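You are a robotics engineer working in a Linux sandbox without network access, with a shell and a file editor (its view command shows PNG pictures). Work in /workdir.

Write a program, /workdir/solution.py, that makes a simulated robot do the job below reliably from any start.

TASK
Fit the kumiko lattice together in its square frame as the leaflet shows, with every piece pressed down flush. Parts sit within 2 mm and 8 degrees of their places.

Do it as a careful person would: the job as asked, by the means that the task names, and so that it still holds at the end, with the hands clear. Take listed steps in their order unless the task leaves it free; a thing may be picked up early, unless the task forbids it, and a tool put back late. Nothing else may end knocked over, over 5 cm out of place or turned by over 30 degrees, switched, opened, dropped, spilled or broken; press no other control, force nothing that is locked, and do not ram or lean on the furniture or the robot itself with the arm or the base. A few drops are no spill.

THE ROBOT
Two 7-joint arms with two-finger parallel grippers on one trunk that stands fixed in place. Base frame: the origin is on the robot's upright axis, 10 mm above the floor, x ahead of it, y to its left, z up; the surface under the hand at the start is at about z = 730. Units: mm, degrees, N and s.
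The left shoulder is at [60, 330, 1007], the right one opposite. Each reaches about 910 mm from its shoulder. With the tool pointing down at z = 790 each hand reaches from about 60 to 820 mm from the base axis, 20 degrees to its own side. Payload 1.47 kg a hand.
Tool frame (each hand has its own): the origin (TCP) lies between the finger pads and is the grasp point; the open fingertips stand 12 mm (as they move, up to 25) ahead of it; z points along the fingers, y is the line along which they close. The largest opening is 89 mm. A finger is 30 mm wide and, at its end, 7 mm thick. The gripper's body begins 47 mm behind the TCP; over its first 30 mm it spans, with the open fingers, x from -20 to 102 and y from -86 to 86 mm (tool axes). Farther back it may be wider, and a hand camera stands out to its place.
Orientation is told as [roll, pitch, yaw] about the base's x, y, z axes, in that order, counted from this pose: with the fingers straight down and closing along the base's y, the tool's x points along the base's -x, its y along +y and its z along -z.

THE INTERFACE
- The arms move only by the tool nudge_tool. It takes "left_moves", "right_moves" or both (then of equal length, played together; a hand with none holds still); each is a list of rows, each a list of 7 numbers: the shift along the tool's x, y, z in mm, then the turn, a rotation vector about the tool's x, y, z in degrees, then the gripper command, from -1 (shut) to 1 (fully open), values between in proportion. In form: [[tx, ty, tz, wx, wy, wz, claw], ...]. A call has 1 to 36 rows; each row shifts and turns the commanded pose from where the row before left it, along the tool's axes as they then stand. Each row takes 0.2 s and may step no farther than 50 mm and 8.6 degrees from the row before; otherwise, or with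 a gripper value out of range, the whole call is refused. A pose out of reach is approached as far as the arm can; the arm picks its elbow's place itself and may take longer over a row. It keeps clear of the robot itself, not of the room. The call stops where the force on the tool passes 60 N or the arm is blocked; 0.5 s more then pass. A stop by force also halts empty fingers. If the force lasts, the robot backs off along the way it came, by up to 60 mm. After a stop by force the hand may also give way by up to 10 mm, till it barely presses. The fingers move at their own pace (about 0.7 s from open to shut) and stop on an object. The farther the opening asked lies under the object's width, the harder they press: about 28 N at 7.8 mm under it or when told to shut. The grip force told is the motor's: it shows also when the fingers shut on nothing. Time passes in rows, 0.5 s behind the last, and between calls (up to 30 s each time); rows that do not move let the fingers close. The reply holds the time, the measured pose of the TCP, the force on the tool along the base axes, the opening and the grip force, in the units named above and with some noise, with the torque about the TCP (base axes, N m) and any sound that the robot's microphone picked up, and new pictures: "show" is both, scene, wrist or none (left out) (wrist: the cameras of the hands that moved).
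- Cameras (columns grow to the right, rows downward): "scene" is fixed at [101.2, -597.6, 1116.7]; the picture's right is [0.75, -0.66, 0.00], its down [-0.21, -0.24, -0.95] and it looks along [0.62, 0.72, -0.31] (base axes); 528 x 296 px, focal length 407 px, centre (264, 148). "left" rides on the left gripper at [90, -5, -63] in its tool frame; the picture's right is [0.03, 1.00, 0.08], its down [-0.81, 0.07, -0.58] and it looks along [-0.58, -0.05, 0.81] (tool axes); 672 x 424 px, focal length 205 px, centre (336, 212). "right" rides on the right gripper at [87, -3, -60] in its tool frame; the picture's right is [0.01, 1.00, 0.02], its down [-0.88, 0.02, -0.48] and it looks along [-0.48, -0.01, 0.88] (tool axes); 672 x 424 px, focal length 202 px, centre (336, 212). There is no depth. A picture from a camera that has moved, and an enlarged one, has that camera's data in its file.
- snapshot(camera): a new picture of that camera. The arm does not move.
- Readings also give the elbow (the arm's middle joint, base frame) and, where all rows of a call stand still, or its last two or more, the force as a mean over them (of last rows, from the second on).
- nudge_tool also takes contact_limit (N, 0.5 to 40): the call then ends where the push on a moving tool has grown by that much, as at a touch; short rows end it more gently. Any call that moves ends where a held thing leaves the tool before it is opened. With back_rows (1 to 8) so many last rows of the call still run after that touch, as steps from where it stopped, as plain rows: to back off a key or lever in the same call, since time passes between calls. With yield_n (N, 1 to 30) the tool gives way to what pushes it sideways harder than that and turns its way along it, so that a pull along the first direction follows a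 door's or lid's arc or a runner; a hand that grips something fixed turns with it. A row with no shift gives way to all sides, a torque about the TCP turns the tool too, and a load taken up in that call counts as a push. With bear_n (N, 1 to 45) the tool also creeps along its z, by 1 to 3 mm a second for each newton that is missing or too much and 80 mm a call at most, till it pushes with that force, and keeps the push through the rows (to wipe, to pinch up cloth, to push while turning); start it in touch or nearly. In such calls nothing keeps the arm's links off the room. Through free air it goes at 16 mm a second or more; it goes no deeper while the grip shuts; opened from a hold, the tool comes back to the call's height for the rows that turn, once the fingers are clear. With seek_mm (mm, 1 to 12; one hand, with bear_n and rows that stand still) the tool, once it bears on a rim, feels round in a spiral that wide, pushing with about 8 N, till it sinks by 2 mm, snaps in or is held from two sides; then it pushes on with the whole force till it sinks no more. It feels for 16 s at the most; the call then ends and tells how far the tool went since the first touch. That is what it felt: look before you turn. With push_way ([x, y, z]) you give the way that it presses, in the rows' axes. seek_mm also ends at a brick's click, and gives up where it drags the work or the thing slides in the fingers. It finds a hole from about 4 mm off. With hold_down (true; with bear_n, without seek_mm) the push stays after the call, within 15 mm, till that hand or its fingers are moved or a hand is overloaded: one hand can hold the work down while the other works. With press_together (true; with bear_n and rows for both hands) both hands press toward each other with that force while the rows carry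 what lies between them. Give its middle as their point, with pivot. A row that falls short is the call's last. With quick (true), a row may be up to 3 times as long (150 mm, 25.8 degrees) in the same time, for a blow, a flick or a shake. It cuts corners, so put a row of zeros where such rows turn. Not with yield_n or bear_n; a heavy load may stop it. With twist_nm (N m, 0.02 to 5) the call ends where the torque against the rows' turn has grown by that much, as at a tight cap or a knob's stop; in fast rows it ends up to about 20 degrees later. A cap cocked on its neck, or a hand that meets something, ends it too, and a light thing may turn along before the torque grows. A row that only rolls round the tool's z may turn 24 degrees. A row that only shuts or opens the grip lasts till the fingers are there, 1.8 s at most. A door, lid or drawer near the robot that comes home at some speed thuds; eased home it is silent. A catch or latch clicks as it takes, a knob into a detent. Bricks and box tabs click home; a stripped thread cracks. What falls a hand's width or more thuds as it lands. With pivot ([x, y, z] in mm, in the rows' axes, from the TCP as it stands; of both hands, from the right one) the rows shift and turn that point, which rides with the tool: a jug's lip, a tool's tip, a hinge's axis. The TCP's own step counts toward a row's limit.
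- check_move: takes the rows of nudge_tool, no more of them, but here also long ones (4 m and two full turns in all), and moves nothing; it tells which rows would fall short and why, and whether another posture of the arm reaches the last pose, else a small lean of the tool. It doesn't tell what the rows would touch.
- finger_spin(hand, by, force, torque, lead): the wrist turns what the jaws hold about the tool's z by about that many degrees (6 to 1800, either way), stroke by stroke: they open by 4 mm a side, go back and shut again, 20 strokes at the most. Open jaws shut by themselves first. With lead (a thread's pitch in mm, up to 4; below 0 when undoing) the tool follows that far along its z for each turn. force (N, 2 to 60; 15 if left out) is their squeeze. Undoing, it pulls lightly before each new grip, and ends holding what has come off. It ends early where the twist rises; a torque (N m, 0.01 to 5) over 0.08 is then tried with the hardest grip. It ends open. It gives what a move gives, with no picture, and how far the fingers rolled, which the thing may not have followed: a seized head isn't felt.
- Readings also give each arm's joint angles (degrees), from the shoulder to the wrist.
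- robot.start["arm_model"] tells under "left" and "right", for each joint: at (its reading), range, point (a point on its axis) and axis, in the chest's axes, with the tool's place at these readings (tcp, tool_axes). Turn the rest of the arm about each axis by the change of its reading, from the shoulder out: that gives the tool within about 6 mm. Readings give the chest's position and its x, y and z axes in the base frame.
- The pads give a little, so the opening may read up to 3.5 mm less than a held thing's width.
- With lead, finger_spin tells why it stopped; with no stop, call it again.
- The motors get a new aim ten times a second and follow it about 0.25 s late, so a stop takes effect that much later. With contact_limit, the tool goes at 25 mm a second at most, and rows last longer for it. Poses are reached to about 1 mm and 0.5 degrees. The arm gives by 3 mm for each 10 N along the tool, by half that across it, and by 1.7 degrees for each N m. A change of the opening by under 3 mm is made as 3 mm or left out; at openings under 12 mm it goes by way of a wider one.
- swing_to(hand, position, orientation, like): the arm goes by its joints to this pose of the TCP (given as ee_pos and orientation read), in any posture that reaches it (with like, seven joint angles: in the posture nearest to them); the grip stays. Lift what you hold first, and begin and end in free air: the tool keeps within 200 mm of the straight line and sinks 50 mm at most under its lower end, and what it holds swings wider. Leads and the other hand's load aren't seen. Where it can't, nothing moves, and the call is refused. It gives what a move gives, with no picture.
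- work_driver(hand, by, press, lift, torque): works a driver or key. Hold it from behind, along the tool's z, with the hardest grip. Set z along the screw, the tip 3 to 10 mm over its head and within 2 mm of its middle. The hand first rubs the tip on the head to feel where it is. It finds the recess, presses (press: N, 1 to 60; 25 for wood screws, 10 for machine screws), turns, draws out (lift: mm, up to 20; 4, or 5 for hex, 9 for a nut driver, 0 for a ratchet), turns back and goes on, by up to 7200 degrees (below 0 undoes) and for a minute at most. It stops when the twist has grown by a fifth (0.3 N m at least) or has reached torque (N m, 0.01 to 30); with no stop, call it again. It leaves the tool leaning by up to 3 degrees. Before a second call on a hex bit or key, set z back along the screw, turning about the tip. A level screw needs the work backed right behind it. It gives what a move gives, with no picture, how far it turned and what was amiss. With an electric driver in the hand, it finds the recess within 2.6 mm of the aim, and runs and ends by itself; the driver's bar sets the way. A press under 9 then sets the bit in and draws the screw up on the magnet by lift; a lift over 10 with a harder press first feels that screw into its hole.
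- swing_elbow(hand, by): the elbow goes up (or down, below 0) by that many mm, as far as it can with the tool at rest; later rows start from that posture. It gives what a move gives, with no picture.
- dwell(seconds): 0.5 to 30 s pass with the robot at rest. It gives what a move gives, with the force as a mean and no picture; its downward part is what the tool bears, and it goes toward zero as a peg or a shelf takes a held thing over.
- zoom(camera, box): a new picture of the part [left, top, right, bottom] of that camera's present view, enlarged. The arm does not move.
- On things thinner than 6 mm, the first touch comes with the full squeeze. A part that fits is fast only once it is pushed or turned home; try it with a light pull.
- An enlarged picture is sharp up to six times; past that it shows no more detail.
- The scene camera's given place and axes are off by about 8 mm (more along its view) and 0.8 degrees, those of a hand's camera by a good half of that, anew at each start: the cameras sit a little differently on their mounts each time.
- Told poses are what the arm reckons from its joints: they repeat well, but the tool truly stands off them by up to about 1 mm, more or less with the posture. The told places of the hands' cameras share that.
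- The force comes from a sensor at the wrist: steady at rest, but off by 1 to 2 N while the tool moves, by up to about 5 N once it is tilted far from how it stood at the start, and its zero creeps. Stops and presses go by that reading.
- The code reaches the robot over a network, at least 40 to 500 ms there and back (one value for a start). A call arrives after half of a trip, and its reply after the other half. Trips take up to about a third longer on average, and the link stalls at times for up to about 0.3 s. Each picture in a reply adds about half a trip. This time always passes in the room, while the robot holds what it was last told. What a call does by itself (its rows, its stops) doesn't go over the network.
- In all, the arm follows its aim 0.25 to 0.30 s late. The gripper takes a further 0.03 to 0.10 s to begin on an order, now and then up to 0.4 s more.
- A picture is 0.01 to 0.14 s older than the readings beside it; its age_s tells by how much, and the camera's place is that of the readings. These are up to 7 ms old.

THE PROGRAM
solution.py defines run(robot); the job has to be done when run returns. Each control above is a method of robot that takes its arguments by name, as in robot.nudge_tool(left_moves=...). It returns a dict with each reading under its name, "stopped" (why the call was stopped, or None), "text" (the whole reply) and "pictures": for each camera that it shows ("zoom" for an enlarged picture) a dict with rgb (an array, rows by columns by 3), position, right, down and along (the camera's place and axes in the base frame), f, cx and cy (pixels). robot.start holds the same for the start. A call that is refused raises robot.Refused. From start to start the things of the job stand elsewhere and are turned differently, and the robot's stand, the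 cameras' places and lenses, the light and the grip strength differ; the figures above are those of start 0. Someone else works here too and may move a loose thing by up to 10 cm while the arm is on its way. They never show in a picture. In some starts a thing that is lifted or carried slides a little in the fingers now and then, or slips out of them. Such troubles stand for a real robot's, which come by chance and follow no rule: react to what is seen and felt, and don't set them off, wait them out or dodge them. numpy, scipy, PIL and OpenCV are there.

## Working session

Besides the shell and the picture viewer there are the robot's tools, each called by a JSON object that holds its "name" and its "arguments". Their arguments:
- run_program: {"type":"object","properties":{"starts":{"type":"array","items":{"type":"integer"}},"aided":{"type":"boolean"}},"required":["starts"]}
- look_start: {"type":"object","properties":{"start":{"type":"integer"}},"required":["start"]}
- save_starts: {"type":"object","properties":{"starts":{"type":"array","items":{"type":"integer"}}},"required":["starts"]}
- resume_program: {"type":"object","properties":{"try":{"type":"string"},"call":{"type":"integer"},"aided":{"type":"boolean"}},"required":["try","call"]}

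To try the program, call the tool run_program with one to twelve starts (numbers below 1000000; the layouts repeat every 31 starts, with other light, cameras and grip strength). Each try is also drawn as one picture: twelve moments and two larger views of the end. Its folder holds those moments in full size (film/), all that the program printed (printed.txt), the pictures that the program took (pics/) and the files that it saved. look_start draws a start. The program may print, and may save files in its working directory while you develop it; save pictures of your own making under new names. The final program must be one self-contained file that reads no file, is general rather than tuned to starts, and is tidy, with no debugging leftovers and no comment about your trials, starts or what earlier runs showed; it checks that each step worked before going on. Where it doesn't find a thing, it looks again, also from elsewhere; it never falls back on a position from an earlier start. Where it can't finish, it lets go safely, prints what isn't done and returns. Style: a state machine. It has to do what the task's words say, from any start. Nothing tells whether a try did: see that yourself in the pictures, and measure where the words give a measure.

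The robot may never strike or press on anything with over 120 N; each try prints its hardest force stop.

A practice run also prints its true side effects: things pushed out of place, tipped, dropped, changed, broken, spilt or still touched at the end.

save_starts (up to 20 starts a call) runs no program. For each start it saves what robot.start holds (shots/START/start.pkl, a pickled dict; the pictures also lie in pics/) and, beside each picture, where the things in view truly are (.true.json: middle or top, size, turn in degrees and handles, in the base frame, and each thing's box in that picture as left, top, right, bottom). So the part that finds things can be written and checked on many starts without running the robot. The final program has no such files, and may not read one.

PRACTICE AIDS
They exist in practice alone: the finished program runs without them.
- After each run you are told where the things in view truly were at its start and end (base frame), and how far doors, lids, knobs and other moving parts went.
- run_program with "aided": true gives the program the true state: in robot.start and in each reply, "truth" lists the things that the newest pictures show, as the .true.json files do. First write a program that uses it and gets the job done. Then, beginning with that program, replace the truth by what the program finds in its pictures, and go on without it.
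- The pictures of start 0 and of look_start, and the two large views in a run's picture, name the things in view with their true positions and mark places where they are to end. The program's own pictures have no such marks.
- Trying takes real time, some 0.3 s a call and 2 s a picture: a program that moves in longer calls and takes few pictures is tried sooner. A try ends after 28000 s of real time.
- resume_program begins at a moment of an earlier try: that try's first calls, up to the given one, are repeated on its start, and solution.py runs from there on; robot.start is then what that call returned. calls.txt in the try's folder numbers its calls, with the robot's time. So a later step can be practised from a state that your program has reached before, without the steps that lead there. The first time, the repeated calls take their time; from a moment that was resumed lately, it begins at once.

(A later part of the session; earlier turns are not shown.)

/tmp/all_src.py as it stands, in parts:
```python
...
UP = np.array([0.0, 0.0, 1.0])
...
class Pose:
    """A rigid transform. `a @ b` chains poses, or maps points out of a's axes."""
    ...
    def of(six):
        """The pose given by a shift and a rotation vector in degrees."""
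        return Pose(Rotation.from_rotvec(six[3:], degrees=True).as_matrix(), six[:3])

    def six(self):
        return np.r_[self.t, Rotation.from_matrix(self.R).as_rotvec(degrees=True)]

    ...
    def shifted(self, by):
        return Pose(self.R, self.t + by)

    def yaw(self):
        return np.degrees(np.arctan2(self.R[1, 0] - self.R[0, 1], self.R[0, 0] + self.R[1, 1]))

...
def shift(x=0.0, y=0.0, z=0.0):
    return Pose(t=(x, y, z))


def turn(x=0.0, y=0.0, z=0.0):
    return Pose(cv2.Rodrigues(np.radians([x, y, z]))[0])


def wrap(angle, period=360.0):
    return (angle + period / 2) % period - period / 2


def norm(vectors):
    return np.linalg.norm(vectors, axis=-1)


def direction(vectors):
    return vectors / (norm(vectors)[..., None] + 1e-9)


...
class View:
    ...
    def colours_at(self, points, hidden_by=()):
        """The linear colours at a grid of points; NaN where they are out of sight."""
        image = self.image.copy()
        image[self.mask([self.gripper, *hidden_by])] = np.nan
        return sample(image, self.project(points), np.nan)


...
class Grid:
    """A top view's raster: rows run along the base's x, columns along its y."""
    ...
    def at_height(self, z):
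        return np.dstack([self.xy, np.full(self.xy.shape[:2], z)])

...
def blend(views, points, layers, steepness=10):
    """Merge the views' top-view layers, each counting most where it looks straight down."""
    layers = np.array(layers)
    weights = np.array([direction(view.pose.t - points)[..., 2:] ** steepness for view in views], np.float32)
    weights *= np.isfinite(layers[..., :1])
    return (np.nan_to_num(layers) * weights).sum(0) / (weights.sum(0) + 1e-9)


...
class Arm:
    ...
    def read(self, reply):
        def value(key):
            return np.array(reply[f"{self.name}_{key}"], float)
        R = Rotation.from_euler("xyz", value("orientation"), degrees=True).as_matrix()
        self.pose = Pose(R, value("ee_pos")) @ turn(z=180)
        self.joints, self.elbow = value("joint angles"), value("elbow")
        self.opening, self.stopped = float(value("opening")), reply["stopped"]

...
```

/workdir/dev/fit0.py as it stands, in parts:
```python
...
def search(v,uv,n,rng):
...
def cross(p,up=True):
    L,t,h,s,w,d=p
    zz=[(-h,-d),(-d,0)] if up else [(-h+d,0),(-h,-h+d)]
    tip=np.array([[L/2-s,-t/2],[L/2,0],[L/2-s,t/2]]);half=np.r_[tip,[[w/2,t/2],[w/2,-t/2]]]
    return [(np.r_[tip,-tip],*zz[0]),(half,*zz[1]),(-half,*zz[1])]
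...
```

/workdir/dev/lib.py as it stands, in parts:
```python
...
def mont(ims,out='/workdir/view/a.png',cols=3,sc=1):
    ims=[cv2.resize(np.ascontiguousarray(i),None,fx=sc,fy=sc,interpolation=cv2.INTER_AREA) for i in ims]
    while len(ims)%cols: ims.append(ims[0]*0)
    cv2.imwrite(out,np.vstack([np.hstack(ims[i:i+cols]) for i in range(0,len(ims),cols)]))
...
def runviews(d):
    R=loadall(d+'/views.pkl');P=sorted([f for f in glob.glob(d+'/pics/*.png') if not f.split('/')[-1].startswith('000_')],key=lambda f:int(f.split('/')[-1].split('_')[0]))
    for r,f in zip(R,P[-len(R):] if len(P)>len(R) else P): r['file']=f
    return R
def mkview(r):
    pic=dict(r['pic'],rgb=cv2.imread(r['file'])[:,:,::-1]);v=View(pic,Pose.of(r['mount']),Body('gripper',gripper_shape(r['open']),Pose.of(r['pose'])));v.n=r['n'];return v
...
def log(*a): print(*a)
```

```bash
cd /workdir/dev; cat > ik.py <<'E'
from lib import *
import re
M=pickle.load(open('/workdir/shots/1/start.pkl','rb'))['arm_model']
def fk(h,q):
    m=M[h];T=Pose();P=[];A=[]
    for a,p,ax,x in zip(m['at'],m['point'],m['axis'],q):
        P.append(T@np.array(p)+(0,0,1007));A.append(T.R@ax);T=T@shift(*p)@turn(*(np.array(ax)*(x-a)))@shift(*-np.array(p))
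    tool=Pose(T.R@np.array(m['tool_axes']).T@np.diag([1,-1,-1.]),T@np.array(m['tcp'])+(0,0,1007))
    return np.array(P),np.array(A),tool
def ik(h,q,pose,W=np.ones(7),pull=0,q0=None):
    q=np.array(q,float)
    for it in range(30):
        P,A,T=fk(h,q)
        e=np.r_[(pose.t-T.t)/1000,Rotation.from_matrix(pose.R@T.R.T).as_rotvec()]
        if norm(e)<3e-4: break
        J=np.c_[np.cross(A,(T.t-P)/1000),A].T*W
        dq=J.T@np.linalg.solve(J@J.T+1e-4*np.eye(6),e)*W
        q+=np.degrees(dq*min(1,.2/abs(dq).max()))
    return q
def swivel(h,q):
    P,_,_=fk(h,q);s,e,w=P[0],P[3],P[5];ax=direction(w-s);side=direction(np.cross(UP,ax));up=np.cross(ax,side)
    return np.degrees(np.arctan2((e-s)@side,(e-s)@up))*(1 if h=='left' else -1)
def rows(d):
    for l in open(d+'/log.txt'):
        m=re.match(r'\[(\d+)\]\s+\. (\w) (\w+) (\d+) .* q (\[.*?\])',l)
        if m: yield int(m[1]),'left' if m[2]=='l' else 'right',m[3],int(m[4]),np.array(eval(m[5]),float)
def way(a,b,side,height=830):
    ends=[p.shifted(UP*max(0,height-p.t[2])) for p in (a,b)]
    yaws=[wrap(p.yaw()+20*side)-20*side for p in ends]
    s,e=(np.r_[(p@turn(z=-y)).six(),y] for p,y in zip(ends,yaws))
    n=int(max(norm((e-s)[:3])/45,norm((e-s)[3:])/7))+1
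    return [Pose.of(x[:6])@turn(z=x[6]) for x in np.linspace(s,e,n+1)]+[b]
if __name__=='__main__':
    out=[]
    for d in sorted(glob.glob('/workdir/runs/037_*')):
        last={}
        for n,h,k,c,q in rows(d):
            if k=='nudge' and c>=11 and h in last:
                a,b=fk(h,last[h])[2],fk(h,q)[2]
                if norm(a.t-b.t)>60:
                    p=last[h]
                    for w in way(a,b,1 if h=='left' else -1): p=ik(h,p,w)
                    out.append((swivel(h,last[h]),swivel(h,q),swivel(h,p)))
                    if d.endswith('319') : print(n,h,np.round(out[-1]),q,p.round())
            last[h]=q
    out=np.array(out);print(len(out),np.std(out[:,1]-out[:,0]),np.std(out[:,1]-out[:,2]),np.percentile(abs(out[:,1]-out[:,2]),[50,90,99]))
E
python3 ik.py | tail -50
```

```text
21 right [  6. -10. -10.] [ 45.  34. -17.  87.  -1.  60.  87.] [ 46.  34. -18.  87.  -0.  60.  86.]
32 right [5. 0. 0.] [  8.   0.   6. 115.   0.  65.  13.] [  7.  -0.   7. 115.  -0.  65.  13.]
34 right [ 0. -2. -2.] [  4.  -6.  20. 126.  -8.  42.  29.] [  3.  -6.  20. 126.  -8.  42.  29.]
44 left [0. 0. 0.] [  6.   0.  26. 119. -15.  45.  40.] [  5.  -0.  27. 119. -15.  45.  40.]
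52 left [-6. 18. 21.] [  4.  61.  21.  52. -19.  70.  22.] [  3.  61.  24.  52. -21.  70.  23.]
59 left [18.  5.  6.] [ 22.  64.   5.  41.  -5.  75. 117.] [ 21.  64.   7.  41.  -7.  75. 117.]
71 left [5. 7. 8.] [ 32.  64.   8.  49. -28.  51.  51.] [ 31.  64.   9.  49. -29.  51.  51.]
90 left [11.  0. -0.] [ 32.  54.   0.  59.   0.  67. 124.] [ 32.  54.  -0.  59.   0.  67. 124.]
101 left [ 0.  8. 10.] [ 32.  57.  10.  56. -18.  59.  47.] [ 31.  57.  11.  56. -19.  59.  48.]
113 left [5. 5. 5.] [ 3. 34.  9. 97. -6. 50. 25.] [ 3. 34.  9. 97. -6. 50. 25.]
120 left [ 5.  8. 10.] [23. 56. 10. 56. -9. 68. 34.] [ 22.  56.  11.  56. -10.  68.  35.]
149 left [3. 7. 7.] [30. 54.  9. 61. -8. 66. 41.] [30. 54.  9. 61. -8. 66. 41.]
171 left [2. 0. 0.] [ 14.   0.   0. 114.   0.  65.  13.] [ 12.  -0.   2. 114.  -0.  65.  13.]
173 right [0. 1. 1.] [ -6.  24.   2. 121.  12.  14. -21.] [ -5.  24.   1. 121.  13.  14. -22.]
180 right [1. 9. 9.] [ 20.  59.  11.  58.  -2.  42. -22.] [ 20.  59.  10.  58.  -1.  42. -22.]
201 right [ 8. 12. 12.] [ -9.  44.  17.  83.   2.  45. -58.] [ -9.  44.  17.  83.   2.  45. -58.]
208 right [ 12. -14. -13.] [ 31.  60. -16.  54.   0.  62.  66.] [ 31.  60. -16.  54.  -0.  62.  66.]
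236 right [-2. -6. -6.] [39. 46. -8. 74.  6. 60. 73.] [39. 46. -8. 74.  6. 60. 73.]
258 right [-10. -11. -11.] [ 12.  59. -13.  56.   1.  54.  45.] [ 12.  59. -13.  56.   1.  54.  45.]
265 right [-11.   8.   7.] [  4.  27.  17. 112.  -1.  30. -28.] [  5.  27.  16. 112.  -0.  30. -29.]
286 right [7. 0. 0.] [  0.   0.  13. 115.   0.  65.  13.] [  2.  -0.  11. 115.   0.  65.  13.]
288 left [ 0. 12. 15.] [ 46.  69.  13.  47. -61.  51.  86.] [ 45.  69.  16.  47. -64.  52.  87.]
295 left [11. 40. 40.] [-16.  62.  46.  85. -55.  12.   5.] [-16.  62.  46.  85. -55.  12.   5.]
311 left [39.  1.  1.] [-52.   1.  66. 115.  -1.  65.  14.] [-54.   1.  68. 115.  -1.  65.  14.]
313 right [0. 1. 1.] [  4.  25.   2. 119.  -8.  14.   9.] [  3.  25.   2. 119.  -9.  14.   9.]
320 right [ 0. 17. 18.] [  2.  53.  22.  72.  -8.  39. -29.] [  2.  53.  22.  72.  -8.  39. -29.]
336 right [14.  1.  2.] [  0.  21.   4. 122.  -6.  22.   9.] [ -0.  21.   4. 122.  -6.  22.   9.]
343 right [ 1. 11. 11.] [ 16.  35.  19.  99. -12.  33.  -8.] [ 16.  35.  20.  99. -13.  33.  -8.]
359 right [10.  5.  5.] [ 8. 35.  8. 92. -4. 62. 12.] [ 8. 35.  8. 92. -4. 62. 12.]
366 right [5. 2. 3.] [18. 36.  4. 90.  8. 59. 59.] [18. 36.  4. 90.  8. 59. 59.]
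383 right [-4. -4. -4.] [ 58.  25.  -9. 118. -45.  31.  99.] [ 58.  25.  -9. 118. -45.  31.  99.]
390 right [-5. 26. 26.] [ -1.  55.  32.  76. -20.  29. -19.] [ -1.  55.  32.  76. -20.  29. -19.]
406 right [21.  0.  0.] [-10.   0.  24. 115.   0.  65.  14.] [-12.  -0.  26. 115.   0.  65.  14.]
408 left [0. 3. 3.] [ 2. 47.  4. 75. -3. 58. -1.] [ 2. 47.  3. 75. -3. 58. -1.]
415 left [2. 4. 4.] [30. 46.  5. 74. -4. 60. 37.] [30. 46.  5. 74. -4. 60. 37.]
431 left [-1.  0.  0.] [ 19.   0.  -6. 115.   0.  65.  14.] [ 17.  -0.  -4. 115.  -0.  65.  14.]
433 right [0. 5. 4.] [-10.  44.   7.  90.  23.  23. -49.] [ -9.  44.   6.  90.  24.  23. -50.]
440 right [7. 4. 4.] [ 24.  43.   6.  90.  14.  20. -30.] [ 24.  43.   6.  90.  14.  20. -30.]
457 right [1. 0. 0.] [ 25.   0. -11. 114.   0.  66.  14.] [ 27.  -0. -13. 114.  -0.  66.  14.]
459 left [0. 1. 1.] [-2. 48.  2. 83.  1. 20. -5.] [-2. 48.  2. 83.  1. 20. -5.]
466 left [2. 8. 8.] [26. 50. 11. 79. -8. 23. -6.] [26. 50. 11. 79. -8. 23. -6.]
482 left [ 8. 39. 39.] [-58.  43.  66. 125.  15.  13. -85.] [-58.  43.  66. 125.  15.  13. -85.]
484 left [36.  1.  1.] [-57.   1.  71. 114.  -2.  66.  15.] [-45.   1.  59. 114.  -2.  66.  15.]
488 right [ 0. -3. -3.] [  3.  -8.  21. 127.  -7.  42.  29.] [  3.  -8.  21. 127.  -7.  42.  29.]
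498 left [ 0. -1. -1.] [  5.  -2.  26. 121. -13.  44.  40.] [  4.  -2.  27. 121. -13.  44.  40.]
506 left [-7.  4.  4.] [ -18.   26.   10.  120.   76.   43. -132.] [ -18.   26.    9.  120.   76.   43. -132.]
513 left [ 5. 13. 15.] [  19.   44.   19.   88.  114.   -1. -131.] [  17.   45.   22.   87.  115.   -2. -134.]
529 left [-21. -33. -32.] [ 76.  41. -53.  89.  28.  48.  20.] [ 76.  41. -52.  89.  27.  48.  20.]
531 left [-33.  -1.  -1.] [ 89.   1. -76. 115.   1.  65.  12.] [ 89.   1. -76. 115.   1.  65.  12.]
665 13.350920197202404 2.2453147605109125 [0.26 1.16 2.56]
```

```bash
cd /workdir; grep -h "leaflet \[" runs/037_*/log.txt | cut -c1-160; cd dev; cat > ik2.py <<'E'
from ik import *
from multiprocessing import Pool
def one(d):
    try: t=open(d+'/log.txt').read()
    except: return None
    m=re.search(r"mat \[\s*(\S+)\s+(\S+)",t) or re.search(r"cal \S+ \[\s*(\S+)\s+(\S+)",t)
    if not m: return None
    my=float(m[2]);last=None;E=(0,0);Wr=(0,0)
    for n,h,k,c,q in rows(d):
        if h!='left': continue
        Q=[q]
        if k=='nudge' and c>=8 and last is not None and n>4:
            a,b=fk(h,last)[2],fk(h,q)[2];p=last
            for w in way(a,b,1): p=ik(h,p,w);Q.append(p)
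        for p in Q if n>4 else []:
            P=fk(h,p)[0];E=max(E,(round(P[3,1]),n));Wr=max(Wr,(round(P[4:,1].max()),n))
        last=q
    return d[-12:],round(my+600),E,Wr
D=sorted(sum((glob.glob('/workdir/runs/'+a+'*') for a in sys.argv[1:]),[]))
for r in Pool(8).map(one,D):
    if r: print(*r,'| gaps',r[1]-r[2][0],r[1]-r[3][0])
E
nproc; python3 ik2.py 019 020 021 022 026 035 036 037
```

```text
[53] leaflet [ 9.93  1.32 -9.    0.04 28.39 -0.15] mat [691.33  74.3  739.37   0.     0.     0.  ] [158. 369.]
[52] leaflet [ 12.92 -13.08  -9.    -0.02  28.33   0.08] mat [653.77   0.49 743.     0.     0.    -0.5 ] [168. 370.]
[50] leaflet [ 15.09 -13.75  -9.    -0.01  27.82   0.02] mat [621.58 -17.39 746.23   0.     0.     0.  ] [168. 353.]
[51] leaflet [ 5.41 -2.61 -9.   -0.06 27.87  0.22] mat [698.32 -21.51 756.09   0.     0.     5.  ] [168. 352.]
[50] leaflet [ 5.83 -2.06 -9.   -0.12 26.93  0.5 ] mat [644.08 -77.07 752.95   0.     0.    -0.5 ] [166. 353.]
[52] leaflet [20.97 21.87 -9.    0.22 27.77 -0.88] mat [683.07 -22.21 743.63   0.     0.    -5.5 ] [161. 375.]
[52] leaflet [ 5.63 -1.7  -9.    0.02 28.36 -0.08] mat [683.74 -11.2  755.91   0.     0.    -0.5 ] [163. 372.]
[53] leaflet [ 5.53  3.94 -9.    0.13 26.63 -0.56] mat [675.08 102.28 745.48   0.     0.     6.  ] [164. 355.]
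[52] leaflet [ 13.49 -14.62  -9.     0.01  28.56  -0.03] mat [664.66 -14.83 742.74   0.     0.     0.  ] [168. 371.]
[51] leaflet [ 6.06 -0.84 -9.   -0.19 27.92  0.75] mat [679.95 -32.17 751.32   0.     0.     2.  ] [166. 363.]
[50] leaflet [ 13.04 -15.01  -9.    -0.01  29.13   0.05] mat [714.35 -76.53 739.1    0.     0.    -6.5 ] [164. 365.]
[53] leaflet [ 13.62 -14.46  -9.     0.02  28.    -0.09] mat [699.95  69.28 738.97   0.     0.    -1.5 ] [168. 375.]
2
019_start217 675 (365, 360) (507, 75) | gaps 310 168
019_start222 593 (365, 503) (426, 585) | gaps 228 167
019_start223 599 (355, 392) (398, 394) | gaps 244 201
019_start225 587 (427, 460) (351, 482) | gaps 160 236
019_start226 568 (427, 532) (363, 532) | gaps 141 205
019_start251 573 (344, 310) (411, 334) | gaps 229 162
020_start249 599 (493, 520) (393, 951) | gaps 106 206
020_start250 573 (474, 304) (409, 1453) | gaps 99 164
020_start252 524 (339, 629) (361, 885) | gaps 185 163
020_start254 600 (395, 675) (432, 648) | gaps 205 168
021_start248 674 (408, 480) (515, 447) | gaps 266 159
021_start253 592 (351, 430) (417, 215) | gaps 241 175
021_start256 587 (352, 82) (421, 513) | gaps 235 166
021_start259 671 (407, 174) (499, 134) | gaps 264 172
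/022_start12 560 (350, 312) (366, 456) | gaps 210 194
/022_start13 557 (344, 539) (351, 535) | gaps 213 206
/022_start14 492 (369, 325) (351, 526) | gaps 123 141
/022_start15 555 (380, 464) (361, 464) | gaps 175 194
/022_start16 530 (338, 429) (352, 44) | gaps 192 178
/022_start17 562 (346, 416) (369, 417) | gaps 216 193
/026_start43 559 (401, 607) (399, 654) | gaps 158 160
/026_start45 491 (369, 332) (355, 1174) | gaps 122 136
/026_start46 555 (401, 901) (385, 549) | gaps 154 170
/026_start47 530 (347, 134) (356, 470) | gaps 183 174
/035_start29 673 (364, 432) (422, 524) | gaps 309 251
/036_start52 627 (393, 218) (459, 77) | gaps 234 168
/036_start59 602 (376, 492) (440, 489) | gaps 226 162
037_start310 674 (367, 50) (437, 450) | gaps 307 237
037_start311 600 (374, 460) (366, 459) | gaps 226 234
037_start312 583 (345, 479) (355, 557) | gaps 238 228
037_start313 578 (395, 487) (425, 486) | gaps 183 153
037_start314 523 (366, 448) (355, 43) | gaps 157 168
037_start315 578 (390, 476) (359, 476) | gaps 188 219
037_start316 589 (355, 393) (398, 395) | gaps 234 191
037_start317 702 (380, 455) (456, 455) | gaps 322 246
037_start318 585 (426, 461) (355, 289) | gaps 159 230
037_start319 568 (488, 482) (406, 510) | gaps 80 162
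037_start320 523 (343, 448) (361, 447) | gaps 180 162
037_start321 669 (416, 403) (436, 403) | gaps 253 233
```

```bash
cd /workdir/dev; cat > ik3.py <<'E'
from ik import *
out=[]
for d in sorted(glob.glob('/workdir/runs/0[23]*')):
    try: S={int(l.split()[0]) for l in open(d+'/calls.txt') if 'swing_elbow' in l};R=list(rows(d))
    except: continue
    last={}
    for n,h,k,c,q in R:
        if n in S and k=='swing' and h in last:
            def f(q):
                P=fk(h,q)[0];s,e,w=P[0],P[3],P[5];ax=direction(w-s);r=norm(np.cross(e-s,ax));sw=swivel(h,q);return r,sw,r*np.sin(np.radians(sw)),r*(1-np.cos(np.radians(sw)))
            out.append((*f(last[h]),*f(q)[1:],last[h][5],norm(fk(h,q)[2].t-fk(h,last[h])[2].t)))
        last[h]=q
o=np.array(out);print(len(o));o=o[np.argsort(o[:,2])]
print(o[::6].round(0));print(o[-12:].round(0)); print(np.percentile(o[:,5],[0,10,50,90,100]),np.percentile(o[:,8],[50,90,100]))
E
python3 ik3.py
```

```text
132
[[200.  13.  44.   5.   7.  26.   2.  35.   9.]
 [156.  18.  47.   7.  12.  34.   4.  40.  13.]
 [166.  17.  49.   7.  11.  32.   3.  39.   8.]
 [205.  14.  50.   6.   8.  28.   2.  38.  11.]
 [161.  19.  53.   9.  12.  34.   4.  63.   5.]
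 [229.  14.  54.   6.   7.  30.   2.  41.   2.]
 [293.  11.  57.   6.  11.  55.   5.  56.   5.]
 [105.  34.  58.  17.  17.  30.   4.  68.  10.]
 [159.  22.  59.  11.  18.  50.   8.  42.  12.]
 [149.  24.  60.  13.   3.   8.   0.  66.   9.]
 [161.  23.  62.  12.  19.  53.   9.  64.   8.]
 [154.  24.  63.  13.   9.  25.   2.  65.   9.]
 [131.  29.  63.  16.  15.  34.   5.  70.   8.]
 [164.  23.  64.  13.   7.  19.   1.  64.  10.]
 [192.  20.  65.  11.   4.  14.   1.  39.   7.]
 [151.  26.  66.  15.  10.  27.   2.  66.  17.]
 [173.  23.  67.  13.   4.  14.   1.  62.   4.]
 [182.  22.  70.  14.   6.  20.   1.  44.  12.]
 [161.  26.  71.  16.  12.  34.   4.  65.   8.]
 [182.  23.  72.  15.   7.  24.   2.  61.   2.]
 [164.  27.  75.  18.  14.  40.   5.  65.   6.]
 [231.  21.  84.  16.  10.  40.   3.  44.   8.]]
[[164.  27.  75.  18.  14.  40.   5.  65.   6.]
 [198.  22.  75.  15.   8.  28.   2.  59.   8.]
 [209.  21.  76.  14.   4.  13.   0.  57.   8.]
 [ 92.  56.  76.  40.  14.  24.   3.  61.  10.]
 [187.  25.  80.  18.  13.  44.   5.  61.   9.]
 [187.  25.  80.  18.  13.  44.   5.  61.   6.]
 [231.  21.  84.  16.  10.  40.   3.  44.   8.]
 [161.  33.  88.  26.  16.  45.   6.  45.   7.]
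 [171.  31.  88.  25.  10.  31.   3.  50.   4.]
 [175.  35. 102.  32.   8.  24.   2.  59.   3.]
 [235.  29. 116.  30.   4.  17.   1.  47.   9.]
 [198.  42. 133.  51.  10.  35.   3.  50.   7.]]
[ 0.04 16.31 33.73 49.78 66.77] [ 7.7  11.76 18.24]
```

```bash
cd /workdir; for a in 020_start249:520 020_start250:304 019_start225:460 019_start226:532 037_start318:461 037_start321:403 022_start14:325 026_start43:607; do r=${a%:*}; n=${a#*:}; echo "== $a"; grep -B14 "^\[$n\]   \." runs/$r/log.txt | grep -E "   \. l|STATE|plan" | tail -5 | sed 's/F \[.*g [0-9.]* //' | cut -c1-150; done
```

```text
== 020_start249:520
[518]   . l nudge 2  t 1133.8 [534.4, 17.1, 844.4] [45.1, 0.1, -179.8] q [-41, 52, 68, 123, -10, 21, 20] ey454  
[519]   . l nudge 7  t 1135.9 [534.0, 80.8, 907.8] [45.1, 0.1, -179.8] q [-58, 48, 80, 125, -7, 32, 17] ey494  
[519] STATE choose near left upper cross piece
[519] STATE relay near left upper cross piece
[520]   . l nudge 13  t 1139.4 [520.6, 220.1, 979.9] [0.1, 0.0, -179.9] q [-72, 16, 92, 114, -17, 68, 27] ey388  
== 020_start250:304
[302]   . l nudge 2  t 682.5 [540.5, 15.7, 844.2] [45.1, 0.1, -180.0] q [-38, 49, 66, 121, 1, 21, 12] ey436  
[303]   . l nudge 7  t 684.5 [540.6, 79.6, 908.5] [45.1, 0.1, -180.0] q [-56, 43, 77, 124, 4, 32, 10] ey471  
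[303] STATE choose right long bar
[303] STATE relay right long bar
[304]   . l nudge 13  t 687.7 [520.9, 220.2, 979.9] [0.2, 0.0, 179.8] q [-72, 9, 89, 114, -10, 66, 20] ey358  
== 019_start225:460
[457] STATE approach right diamond
[457] plan L l43 d14 m0 c4.5 op 56.8 at [830.9 237.7 751.4  -0.8  -0.3  -0.4]
[458]   . l nudge 19  t 846.0 [826.8, 241.6, 804.7] [0.5, 43.6, 135.0] q [-26, 66, 43, 75, -5, 21, -56] ey423  
[459] STATE grasp right diamond
[460]   . l nudge 2  t 847.2 [826.6, 241.4, 799.5] [0.6, 44.1, 135.0] q [-27, 66, 43, 75, -5, 21, -56] ey424  
== 019_start226:532
[528] STATE grasp ring
[529]   . l nudge 2  t 1158.0 [618.7, 284.4, 809.1] [0.2, 29.1, 120.2] q [-39, 30, 40, 120, 19, 24, -82] ey418  
[530]   . l nudge 3 {'contact_limit': 3.0} t 1159.4 [617.2, 283.8, 798.8] [-0.2, 28.4, 120.0] q [-38, 31, 39, 121, 18, 23, -81] ey418  
[531]   . l nudge 10 {'contact_limit': 3.0} t 1162.4 [618.6, 284.2, 779.5] [0.3, 28.6, 119.8] q [-37, 34, 38, 120, 17, 21, -82] ey424  
[532]   . l nudge 2  t 1164.4 [619.0, 284.1, 779.5] [0.2, 28.9, 120.0] q [-38, 34, 38, 120, 17, 21, -82] ey426  
== 037_start318:461
[459]   . l nudge 8  t 874.5 [657.3, 26.8, 812.1] [0.0, 14.7, -142.3] q [38, 46, -11, 80, -8, 50, 74] ey184  
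[460] STATE choose left diamond
[460] STATE approach right diamond
[460] plan L l43 d13 m0 c4.5 op 56.7 at [830.6 236.9 750.9  -0.    0.   -0.1]
[461]   . l nudge 19  t 881.4 [826.5, 240.9, 805.1] [-0.3, 43.2, 134.7] q [-27, 66, 44, 75, -8, 21, -53] ey425  
== 037_start321:403
[399]   . l nudge 12  t 735.1 [651.8, 417.3, 802.3] [0.0, 35.8, 169.0] q [-23, 29, 20, 118, 74, 2, -93] ey385  
[400] STATE grasp far diamond
[401]   . l nudge 2  t 736.3 [652.1, 417.3, 798.0] [0.0, 35.8, 169.0] q [-23, 30, 21, 117, 76, 1, -95] ey388  
[402]   . l nudge 3 {'contact_limit': 3.0} t 737.7 [651.8, 416.7, 787.1] [0.3, 36.3, 169.1] q [-28, 33, 26, 116, 81, -2, -102] ey402  
[403]   . l nudge 10 {'contact_limit': 3.0} t 740.3 [651.5, 416.8, 768.2] [0.1, 35.7, 168.9] q [-30, 36, 29, 113, 86, -4, -109] ey412  
== 022_start14:325
[324] STATE choose far left upper cross piece
[324] STATE begin far right upper cross piece
[324] STATE approach far right upper cross piece
[324] plan R l15 d14 m-3 c3.2 op 15.4 at [ 628.3 -299.1  753.5   -0.     0.     7.1]
[325]   . l nudge 14  t 636.5 [518.5, 219.8, 979.2] [0.1, 0.1, 180.0] q [-37, 0, 50, 115, 0, 65, 13] ey317  
== 026_start43:607
[605]   . l nudge 2  t 1299.7 [539.6, 16.1, 841.6] [45.0, -0.2, -179.7] q [-28, 38, 56, 120, 31, 24, -9] ey386  
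[606]   . l nudge 7  t 1301.7 [539.7, 79.8, 904.6] [45.1, -0.2, -179.7] q [-44, 26, 63, 122, 34, 38, -11] ey399  
[606] STATE choose near left upper cross piece
[606] STATE relay near left upper cross piece
[607]   . l nudge 13  t 1304.9 [521.4, 220.0, 980.6] [0.1, -0.1, 179.9] q [-46, 1, 60, 114, -1, 66, 14] ey321  
```

```bash
cd /workdir/dev; cat tv.py; sed -n 1,60p ../src/b_vision.py; sed -n 1,110p ../src/c_survey.py
```

```text
# tv.py RUN x y half z n1 n2 ..: top views (from the survey that ended at call n) round (x,y)
from lib import *
d='/workdir/runs/'+sys.argv[1];x,y,h,z=map(float,sys.argv[2:6]);R=runviews(d);ims=[]
for n in map(int,sys.argv[6:]):
    V=[mkview(r) for r in [r for r in R if r['n']<=n][-8:]];P=Grid((x-h,y-h),(x+h,y+h),h/190).at_height(z)
    v=max(V,key=lambda v:direction(v.pose.t-(x,y,z))[2]*np.isfinite(v.colours_at(P)).mean()**.3)
    ims.append((255*np.nan_to_num(v.colours_at(P))**(1/2.2)).astype(np.uint8)[::-1,::-1,::-1])
mont(ims,cols=min(4,len(ims)))


# ------------------------------------------------------------------ vision

def sample(image, pixels, outside=None):
    """The image's values between its pixels; past its border, `outside` or else the border's own."""
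    flat = pixels.astype(np.float32).reshape(len(pixels), -1, 2)
    border = cv2.BORDER_REPLICATE if outside is None else cv2.BORDER_CONSTANT
    values = cv2.remap(image, flat, None, cv2.INTER_LINEAR, borderMode=border, borderValue=(outside or 0,) * 3)
    return values.reshape(pixels.shape[:-1] + image.shape[2:])


def chroma(linear):
    """Redness and blueness of linear colours, as log ratios to green."""
    logs = np.log(linear + 0.002)
    return logs[..., ::2] - logs[..., 1:2]


class View:
    """A hand camera's picture, with the camera's pose and the gripper in front of it."""

    def __init__(self, picture, mount, gripper):
        self.image = cv2.GaussianBlur((picture["rgb"].astype(np.float32) / 255) ** 2.2, (0, 0), 0.8)
        axes = np.array([picture[name] for name in ("right", "down", "along")]).T
        self.told = Pose(Rotation.from_matrix(axes).as_matrix(), picture["position"])
        self.pose, self.gripper = self.told @ mount, gripper
        self.focal, self.centre = picture["f"], np.array([picture["cx"], picture["cy"]]) - 0.5
        self.size, self.grey = np.array(self.image.shape[1::-1]), np.full(3, 0.5 * self.image.mean())

    def project(self, points):
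        local = self.pose.inv() @ points
        return local[..., :2] / np.maximum(local[..., 2:], 1.0) * self.focal + self.centre

    def sees(self, points, bodies=()):
        pixels = self.project(points)
        seen = ((pixels > 4) & (pixels < self.size - 5)).all(1)
        for body in (self.gripper, *bodies):
            into = body.pose.inv()
            seen[seen] = ~body.shape.hides(into @ points[seen], into @ self.pose.t)
        return seen

    def mask(self, bodies):
        mask = np.zeros(self.image.shape[:2], np.uint8)
        for body in bodies:
            for corners in body.shape.corners:
                pixels = self.project(body.pose @ corners).clip(-9999, 9999)
                cv2.fillConvexPoly(mask, cv2.convexHull(pixels.round().astype(np.int32)), 1)
        return mask > 0

    def colours_at(self, points, hidden_by=()):
        """The linear colours at a grid of points; NaN where they are out of sight."""
        image = self.image.copy()
        image[self.mask([self.gripper, *hidden_by])] = np.nan
        return sample(image, self.project(points), np.nan)


def visible_edges(view, body, bodies):
    """Points, directions and weights of the body's edges that stand free in the view."""
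    point, along, a, b = (body.shape.edges @ body.pose.R.T).transpose(1, 0, 2)
    point = point + body.pose.t


# ------------------------------------------------------------------ survey

COUNTS = {"bar": 4, "cross": 8, "diamond": 4, "ring": 1}
STRIPS = ("bar", "cross")
NOTCH_UP, ON_SIDE, NOTCH_DOWN = 0, 90, 180
ON_MAT, ASTRIDE, ON_TABLE = 0, 0.5, 1
NOTCH_SIDES = {"bar": np.add.outer([-PITCH, PITCH], [-BAR_NOTCH, BAR_NOTCH]).ravel() / 2,
               "cross": np.array([-CROSS_NOTCH, CROSS_NOTCH]) / 2}
# The ratings (0 to 1) from which a fitted piece counts as seen, and as seen beyond doubt.
SEEN, SURE = 0.25, 0.42
# A fit is more likely chance if the piece lies across the mat's edge, far from the mat, or at any tilt.
ASTRIDE_DISCOUNT, REMOTE_DISCOUNT, STRAY_DISCOUNT = 0.07, 0.15, 0.18
# Weights of redness, blueness and lightness against the mat, and an offset, that tell a kind's colour.
COLOURS = {"bar": (0, -1.0, 1.1, -0.6), "cross": (1.5, -0.6, 0.2, -0.92),
           "diamond": (-3.0, -1.3, 0.6, -0.5), "ring": (1.3, 0.4, 0.2, -0.6)}
SEARCH_YAWS = {"bar": range(-90, 90, 2), "cross": range(-90, 90, 5), "diamond": range(0, 90, 9), "ring": [0]}


class Mat:
    """The mat: the pose of its top, its half sizes, and the room that the leaflet takes behind it."""

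    def __init__(self, pose, half):
        self.pose, self.half, self.level, self.leaflet = pose, half, pose.t[2], None

    def beyond(self, points):
        """How far the points lie outside the mat's sides; negative over the mat."""
        return (abs(self.pose.inv() @ points)[..., :2] - self.half).max(-1)

    def height_of(self, points):
        """How high the points stand over the mat or, beside it, over the table."""
        return points[..., 2] - self.level + MAT_THICKNESS * (self.beyond(points) > 2.5)

    def balance(self, view, bodies):
        """Give the view the mat's colour in it, as the grey that other colours are judged by."""
        colours = view.colours_at(self.pose @ Grid(-self.half, self.half, 6.0).at_height(0), bodies)
        colours = colours[np.isfinite(colours[..., 0])]
        if len(colours) > 100:
            view.grey = np.median(colours, 0)
        return view


class Kit:
    """Makes bodies of the kit's parts at their measured size."""

    def __init__(self, unit):
        self.unit, self.shapes = unit, {}

    def body(self, kind, pose, stance=0):
        if (kind, stance) not in self.shapes:
            self.shapes[kind, stance] = Shape(PRISMS[kind], self.unit, stance)
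        return Body(kind, self.shapes[kind, stance], pose, stance)


def gap(a, b):
    """The widest gap between two convex polygons along any of their sides' normals."""
    normals = direction(np.r_[a - np.roll(a, 1, 0), b - np.roll(b, 1, 0)])[:, ::-1] * (1, -1)
    a, b = a @ normals.T, b @ normals.T
    return np.maximum(a.min(0) - b.max(0), b.min(0) - a.max(0)).max()


def blend(views, points, layers, steepness=10):
    """Merge the views' top-view layers, each counting most where it looks straight down."""
    layers = np.array(layers)
    weights = np.array([direction(view.pose.t - points)[..., 2:] ** steepness for view in views], np.float32)
    weights *= np.isfinite(layers[..., :1])
    return (np.nan_to_num(layers) * weights).sum(0) / (weights.sum(0) + 1e-9)


def find_mat(views, frame, level):
    """The grey mat under the frame: the rectangle at whose sides the wood's brown begins."""
    grid, best = Grid((-300, -480), (300, 480), 2.0), (-np.inf, None)
    for yaw in np.arange(-12, 12.1, 0.5):
        pose = shift(*frame.pose.t[:2], level) @ turn(z=yaw)
        points = pose @ grid.at_height(0)
        blues = [np.diff(chroma(view.colours_at(points, [frame])))[..., 0] for view in views]
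        slopes = blend(views, points, [np.dstack(np.gradient(blue)) for blue in blues]).clip(-0.12, 0.12)
        sides, score = [], 0
        for profile, places in ((slopes[:, 60:-60, 0].mean(1), grid.xy[:, 0, 0]),
                                (slopes[80:-80, :, 1].mean(0), grid.xy[0, :, 1])):
            size = np.subtract.outer(places, places) / MAT_SIZE[len(sides)]
            pairs = np.where(abs(size - 1) < 0.12, -np.subtract.outer(profile, profile), -np.inf)
            sides.append(places[list(np.unravel_index(pairs.argmax(), pairs.shape))])
            score += pairs.max()
        if score > best[0]:
            best = score, Mat(pose @ shift(*np.mean(sides, 1)), np.ptp(sides, axis=1) / 2)
    return best[1]


def find_leaflet(views, mat):
    """The leaflet, with a margin round it: the leaning sheet whose foot and sides stand out pale behind the mat."""
    half, margin = LEAFLET_SIZE / 2, 3.0
    rim = np.array([(0, y, 0) for y in range(-195, 200, 26)]
                   + [(0, y, z) for y in (-half, half) for z in range(10, 160, 15)])
    inward = np.where(rim[:, 2:] > 0, rim * (0, -1 / half, 0), UP)
    blues = [np.where(view.mask([view.gripper]), np.nan, np.log(view.image[..., 2] + 0.004)) for view in views]
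    random, best = np.random.default_rng(0), np.tile([mat.half[0] + 10, 0, -MAT_THICKNESS, 0, 28], (20, 1))
    for reach in (1, 0.5, 0.25, 0.12, 0.06):
        poses = best.repeat(60, 0) + reach * random.normal(0, (16, 12, 0, 3, 5), (1200, 5))
        axes = Rotation.from_euler("ZY", poses[:, 3:], degrees=True).as_matrix().transpose(0, 2, 1)
        inner, outer = (mat.pose @ ((rim + side * (2 + 8 * reach) * inward) @ axes + poses[:, None, :3])
                        for side in (1, -1))
        steps = [sample(blue, view.project(inner), np.nan) - sample(blue, view.project(outer), np.nan)
                 for view, blue in zip(views, blues)]
        best = poses[np.argsort(-np.nansum(np.tanh(steps), (0, 2)))[:20]]
    room = Shape([(rectangle(-margin, 80, -half - margin, half + margin), -margin, LEAFLET_SIZE)])
    return Body("leaflet", room, mat.pose @ shift(*best[0, :3]) @ turn(z=best[0, 3]) @ turn(y=best[0, 4]))
```

```bash
cd /workdir/dev; cat > w1.py <<'E'
from lib import *
import re
ims=[]
for r in sys.argv[1:]:
    d='/workdir/runs/'+r;t=open(d+'/log.txt').read();R=runviews(d)
    m=re.search(r"mat \[(.*?)\]",t);m=np.array(m[1].split(),float) if m else np.array(re.search(r"cal \S+ \[(.*?)\]",t)[1].split(),float)-(0,0,20,0,0,0)
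    V=[mkview(x) for x in R if x['n']<=54 and x['hand']=='left']
    G=Grid((150,200),(1000,800),2);P=G.at_height(m[2]-9)
    im=(255*blend(V,P,[v.colours_at(P) for v in V],4)**(1/2.2)).clip(0,255).astype(np.uint8)[:,:,::-1].copy()
    for T,c in ((shift(*m[:3]),(0,0,255)),(Pose.of(m),(255,0,0))):
        for p in T@np.array([(x,600,0) for x in range(-600,400,20)]): cv2.circle(im,(int((p[1]-200)/2),int((p[0]-150)/2)),1,c,-1)
    im=im[::-1,::-1].copy();cv2.putText(im,r[-8:]+' %d %.0f'%(m[1],m[5]),(5,15),0,.5,(0,255,0));ims.append(im)
mont(ims,cols=5)
E
python3 w1.py 037_start310 037_start311 037_start313 037_start314 037_start315 037_start317 037_start319 037_start320 022_start14 022_start16
```

```text
(no output)
```

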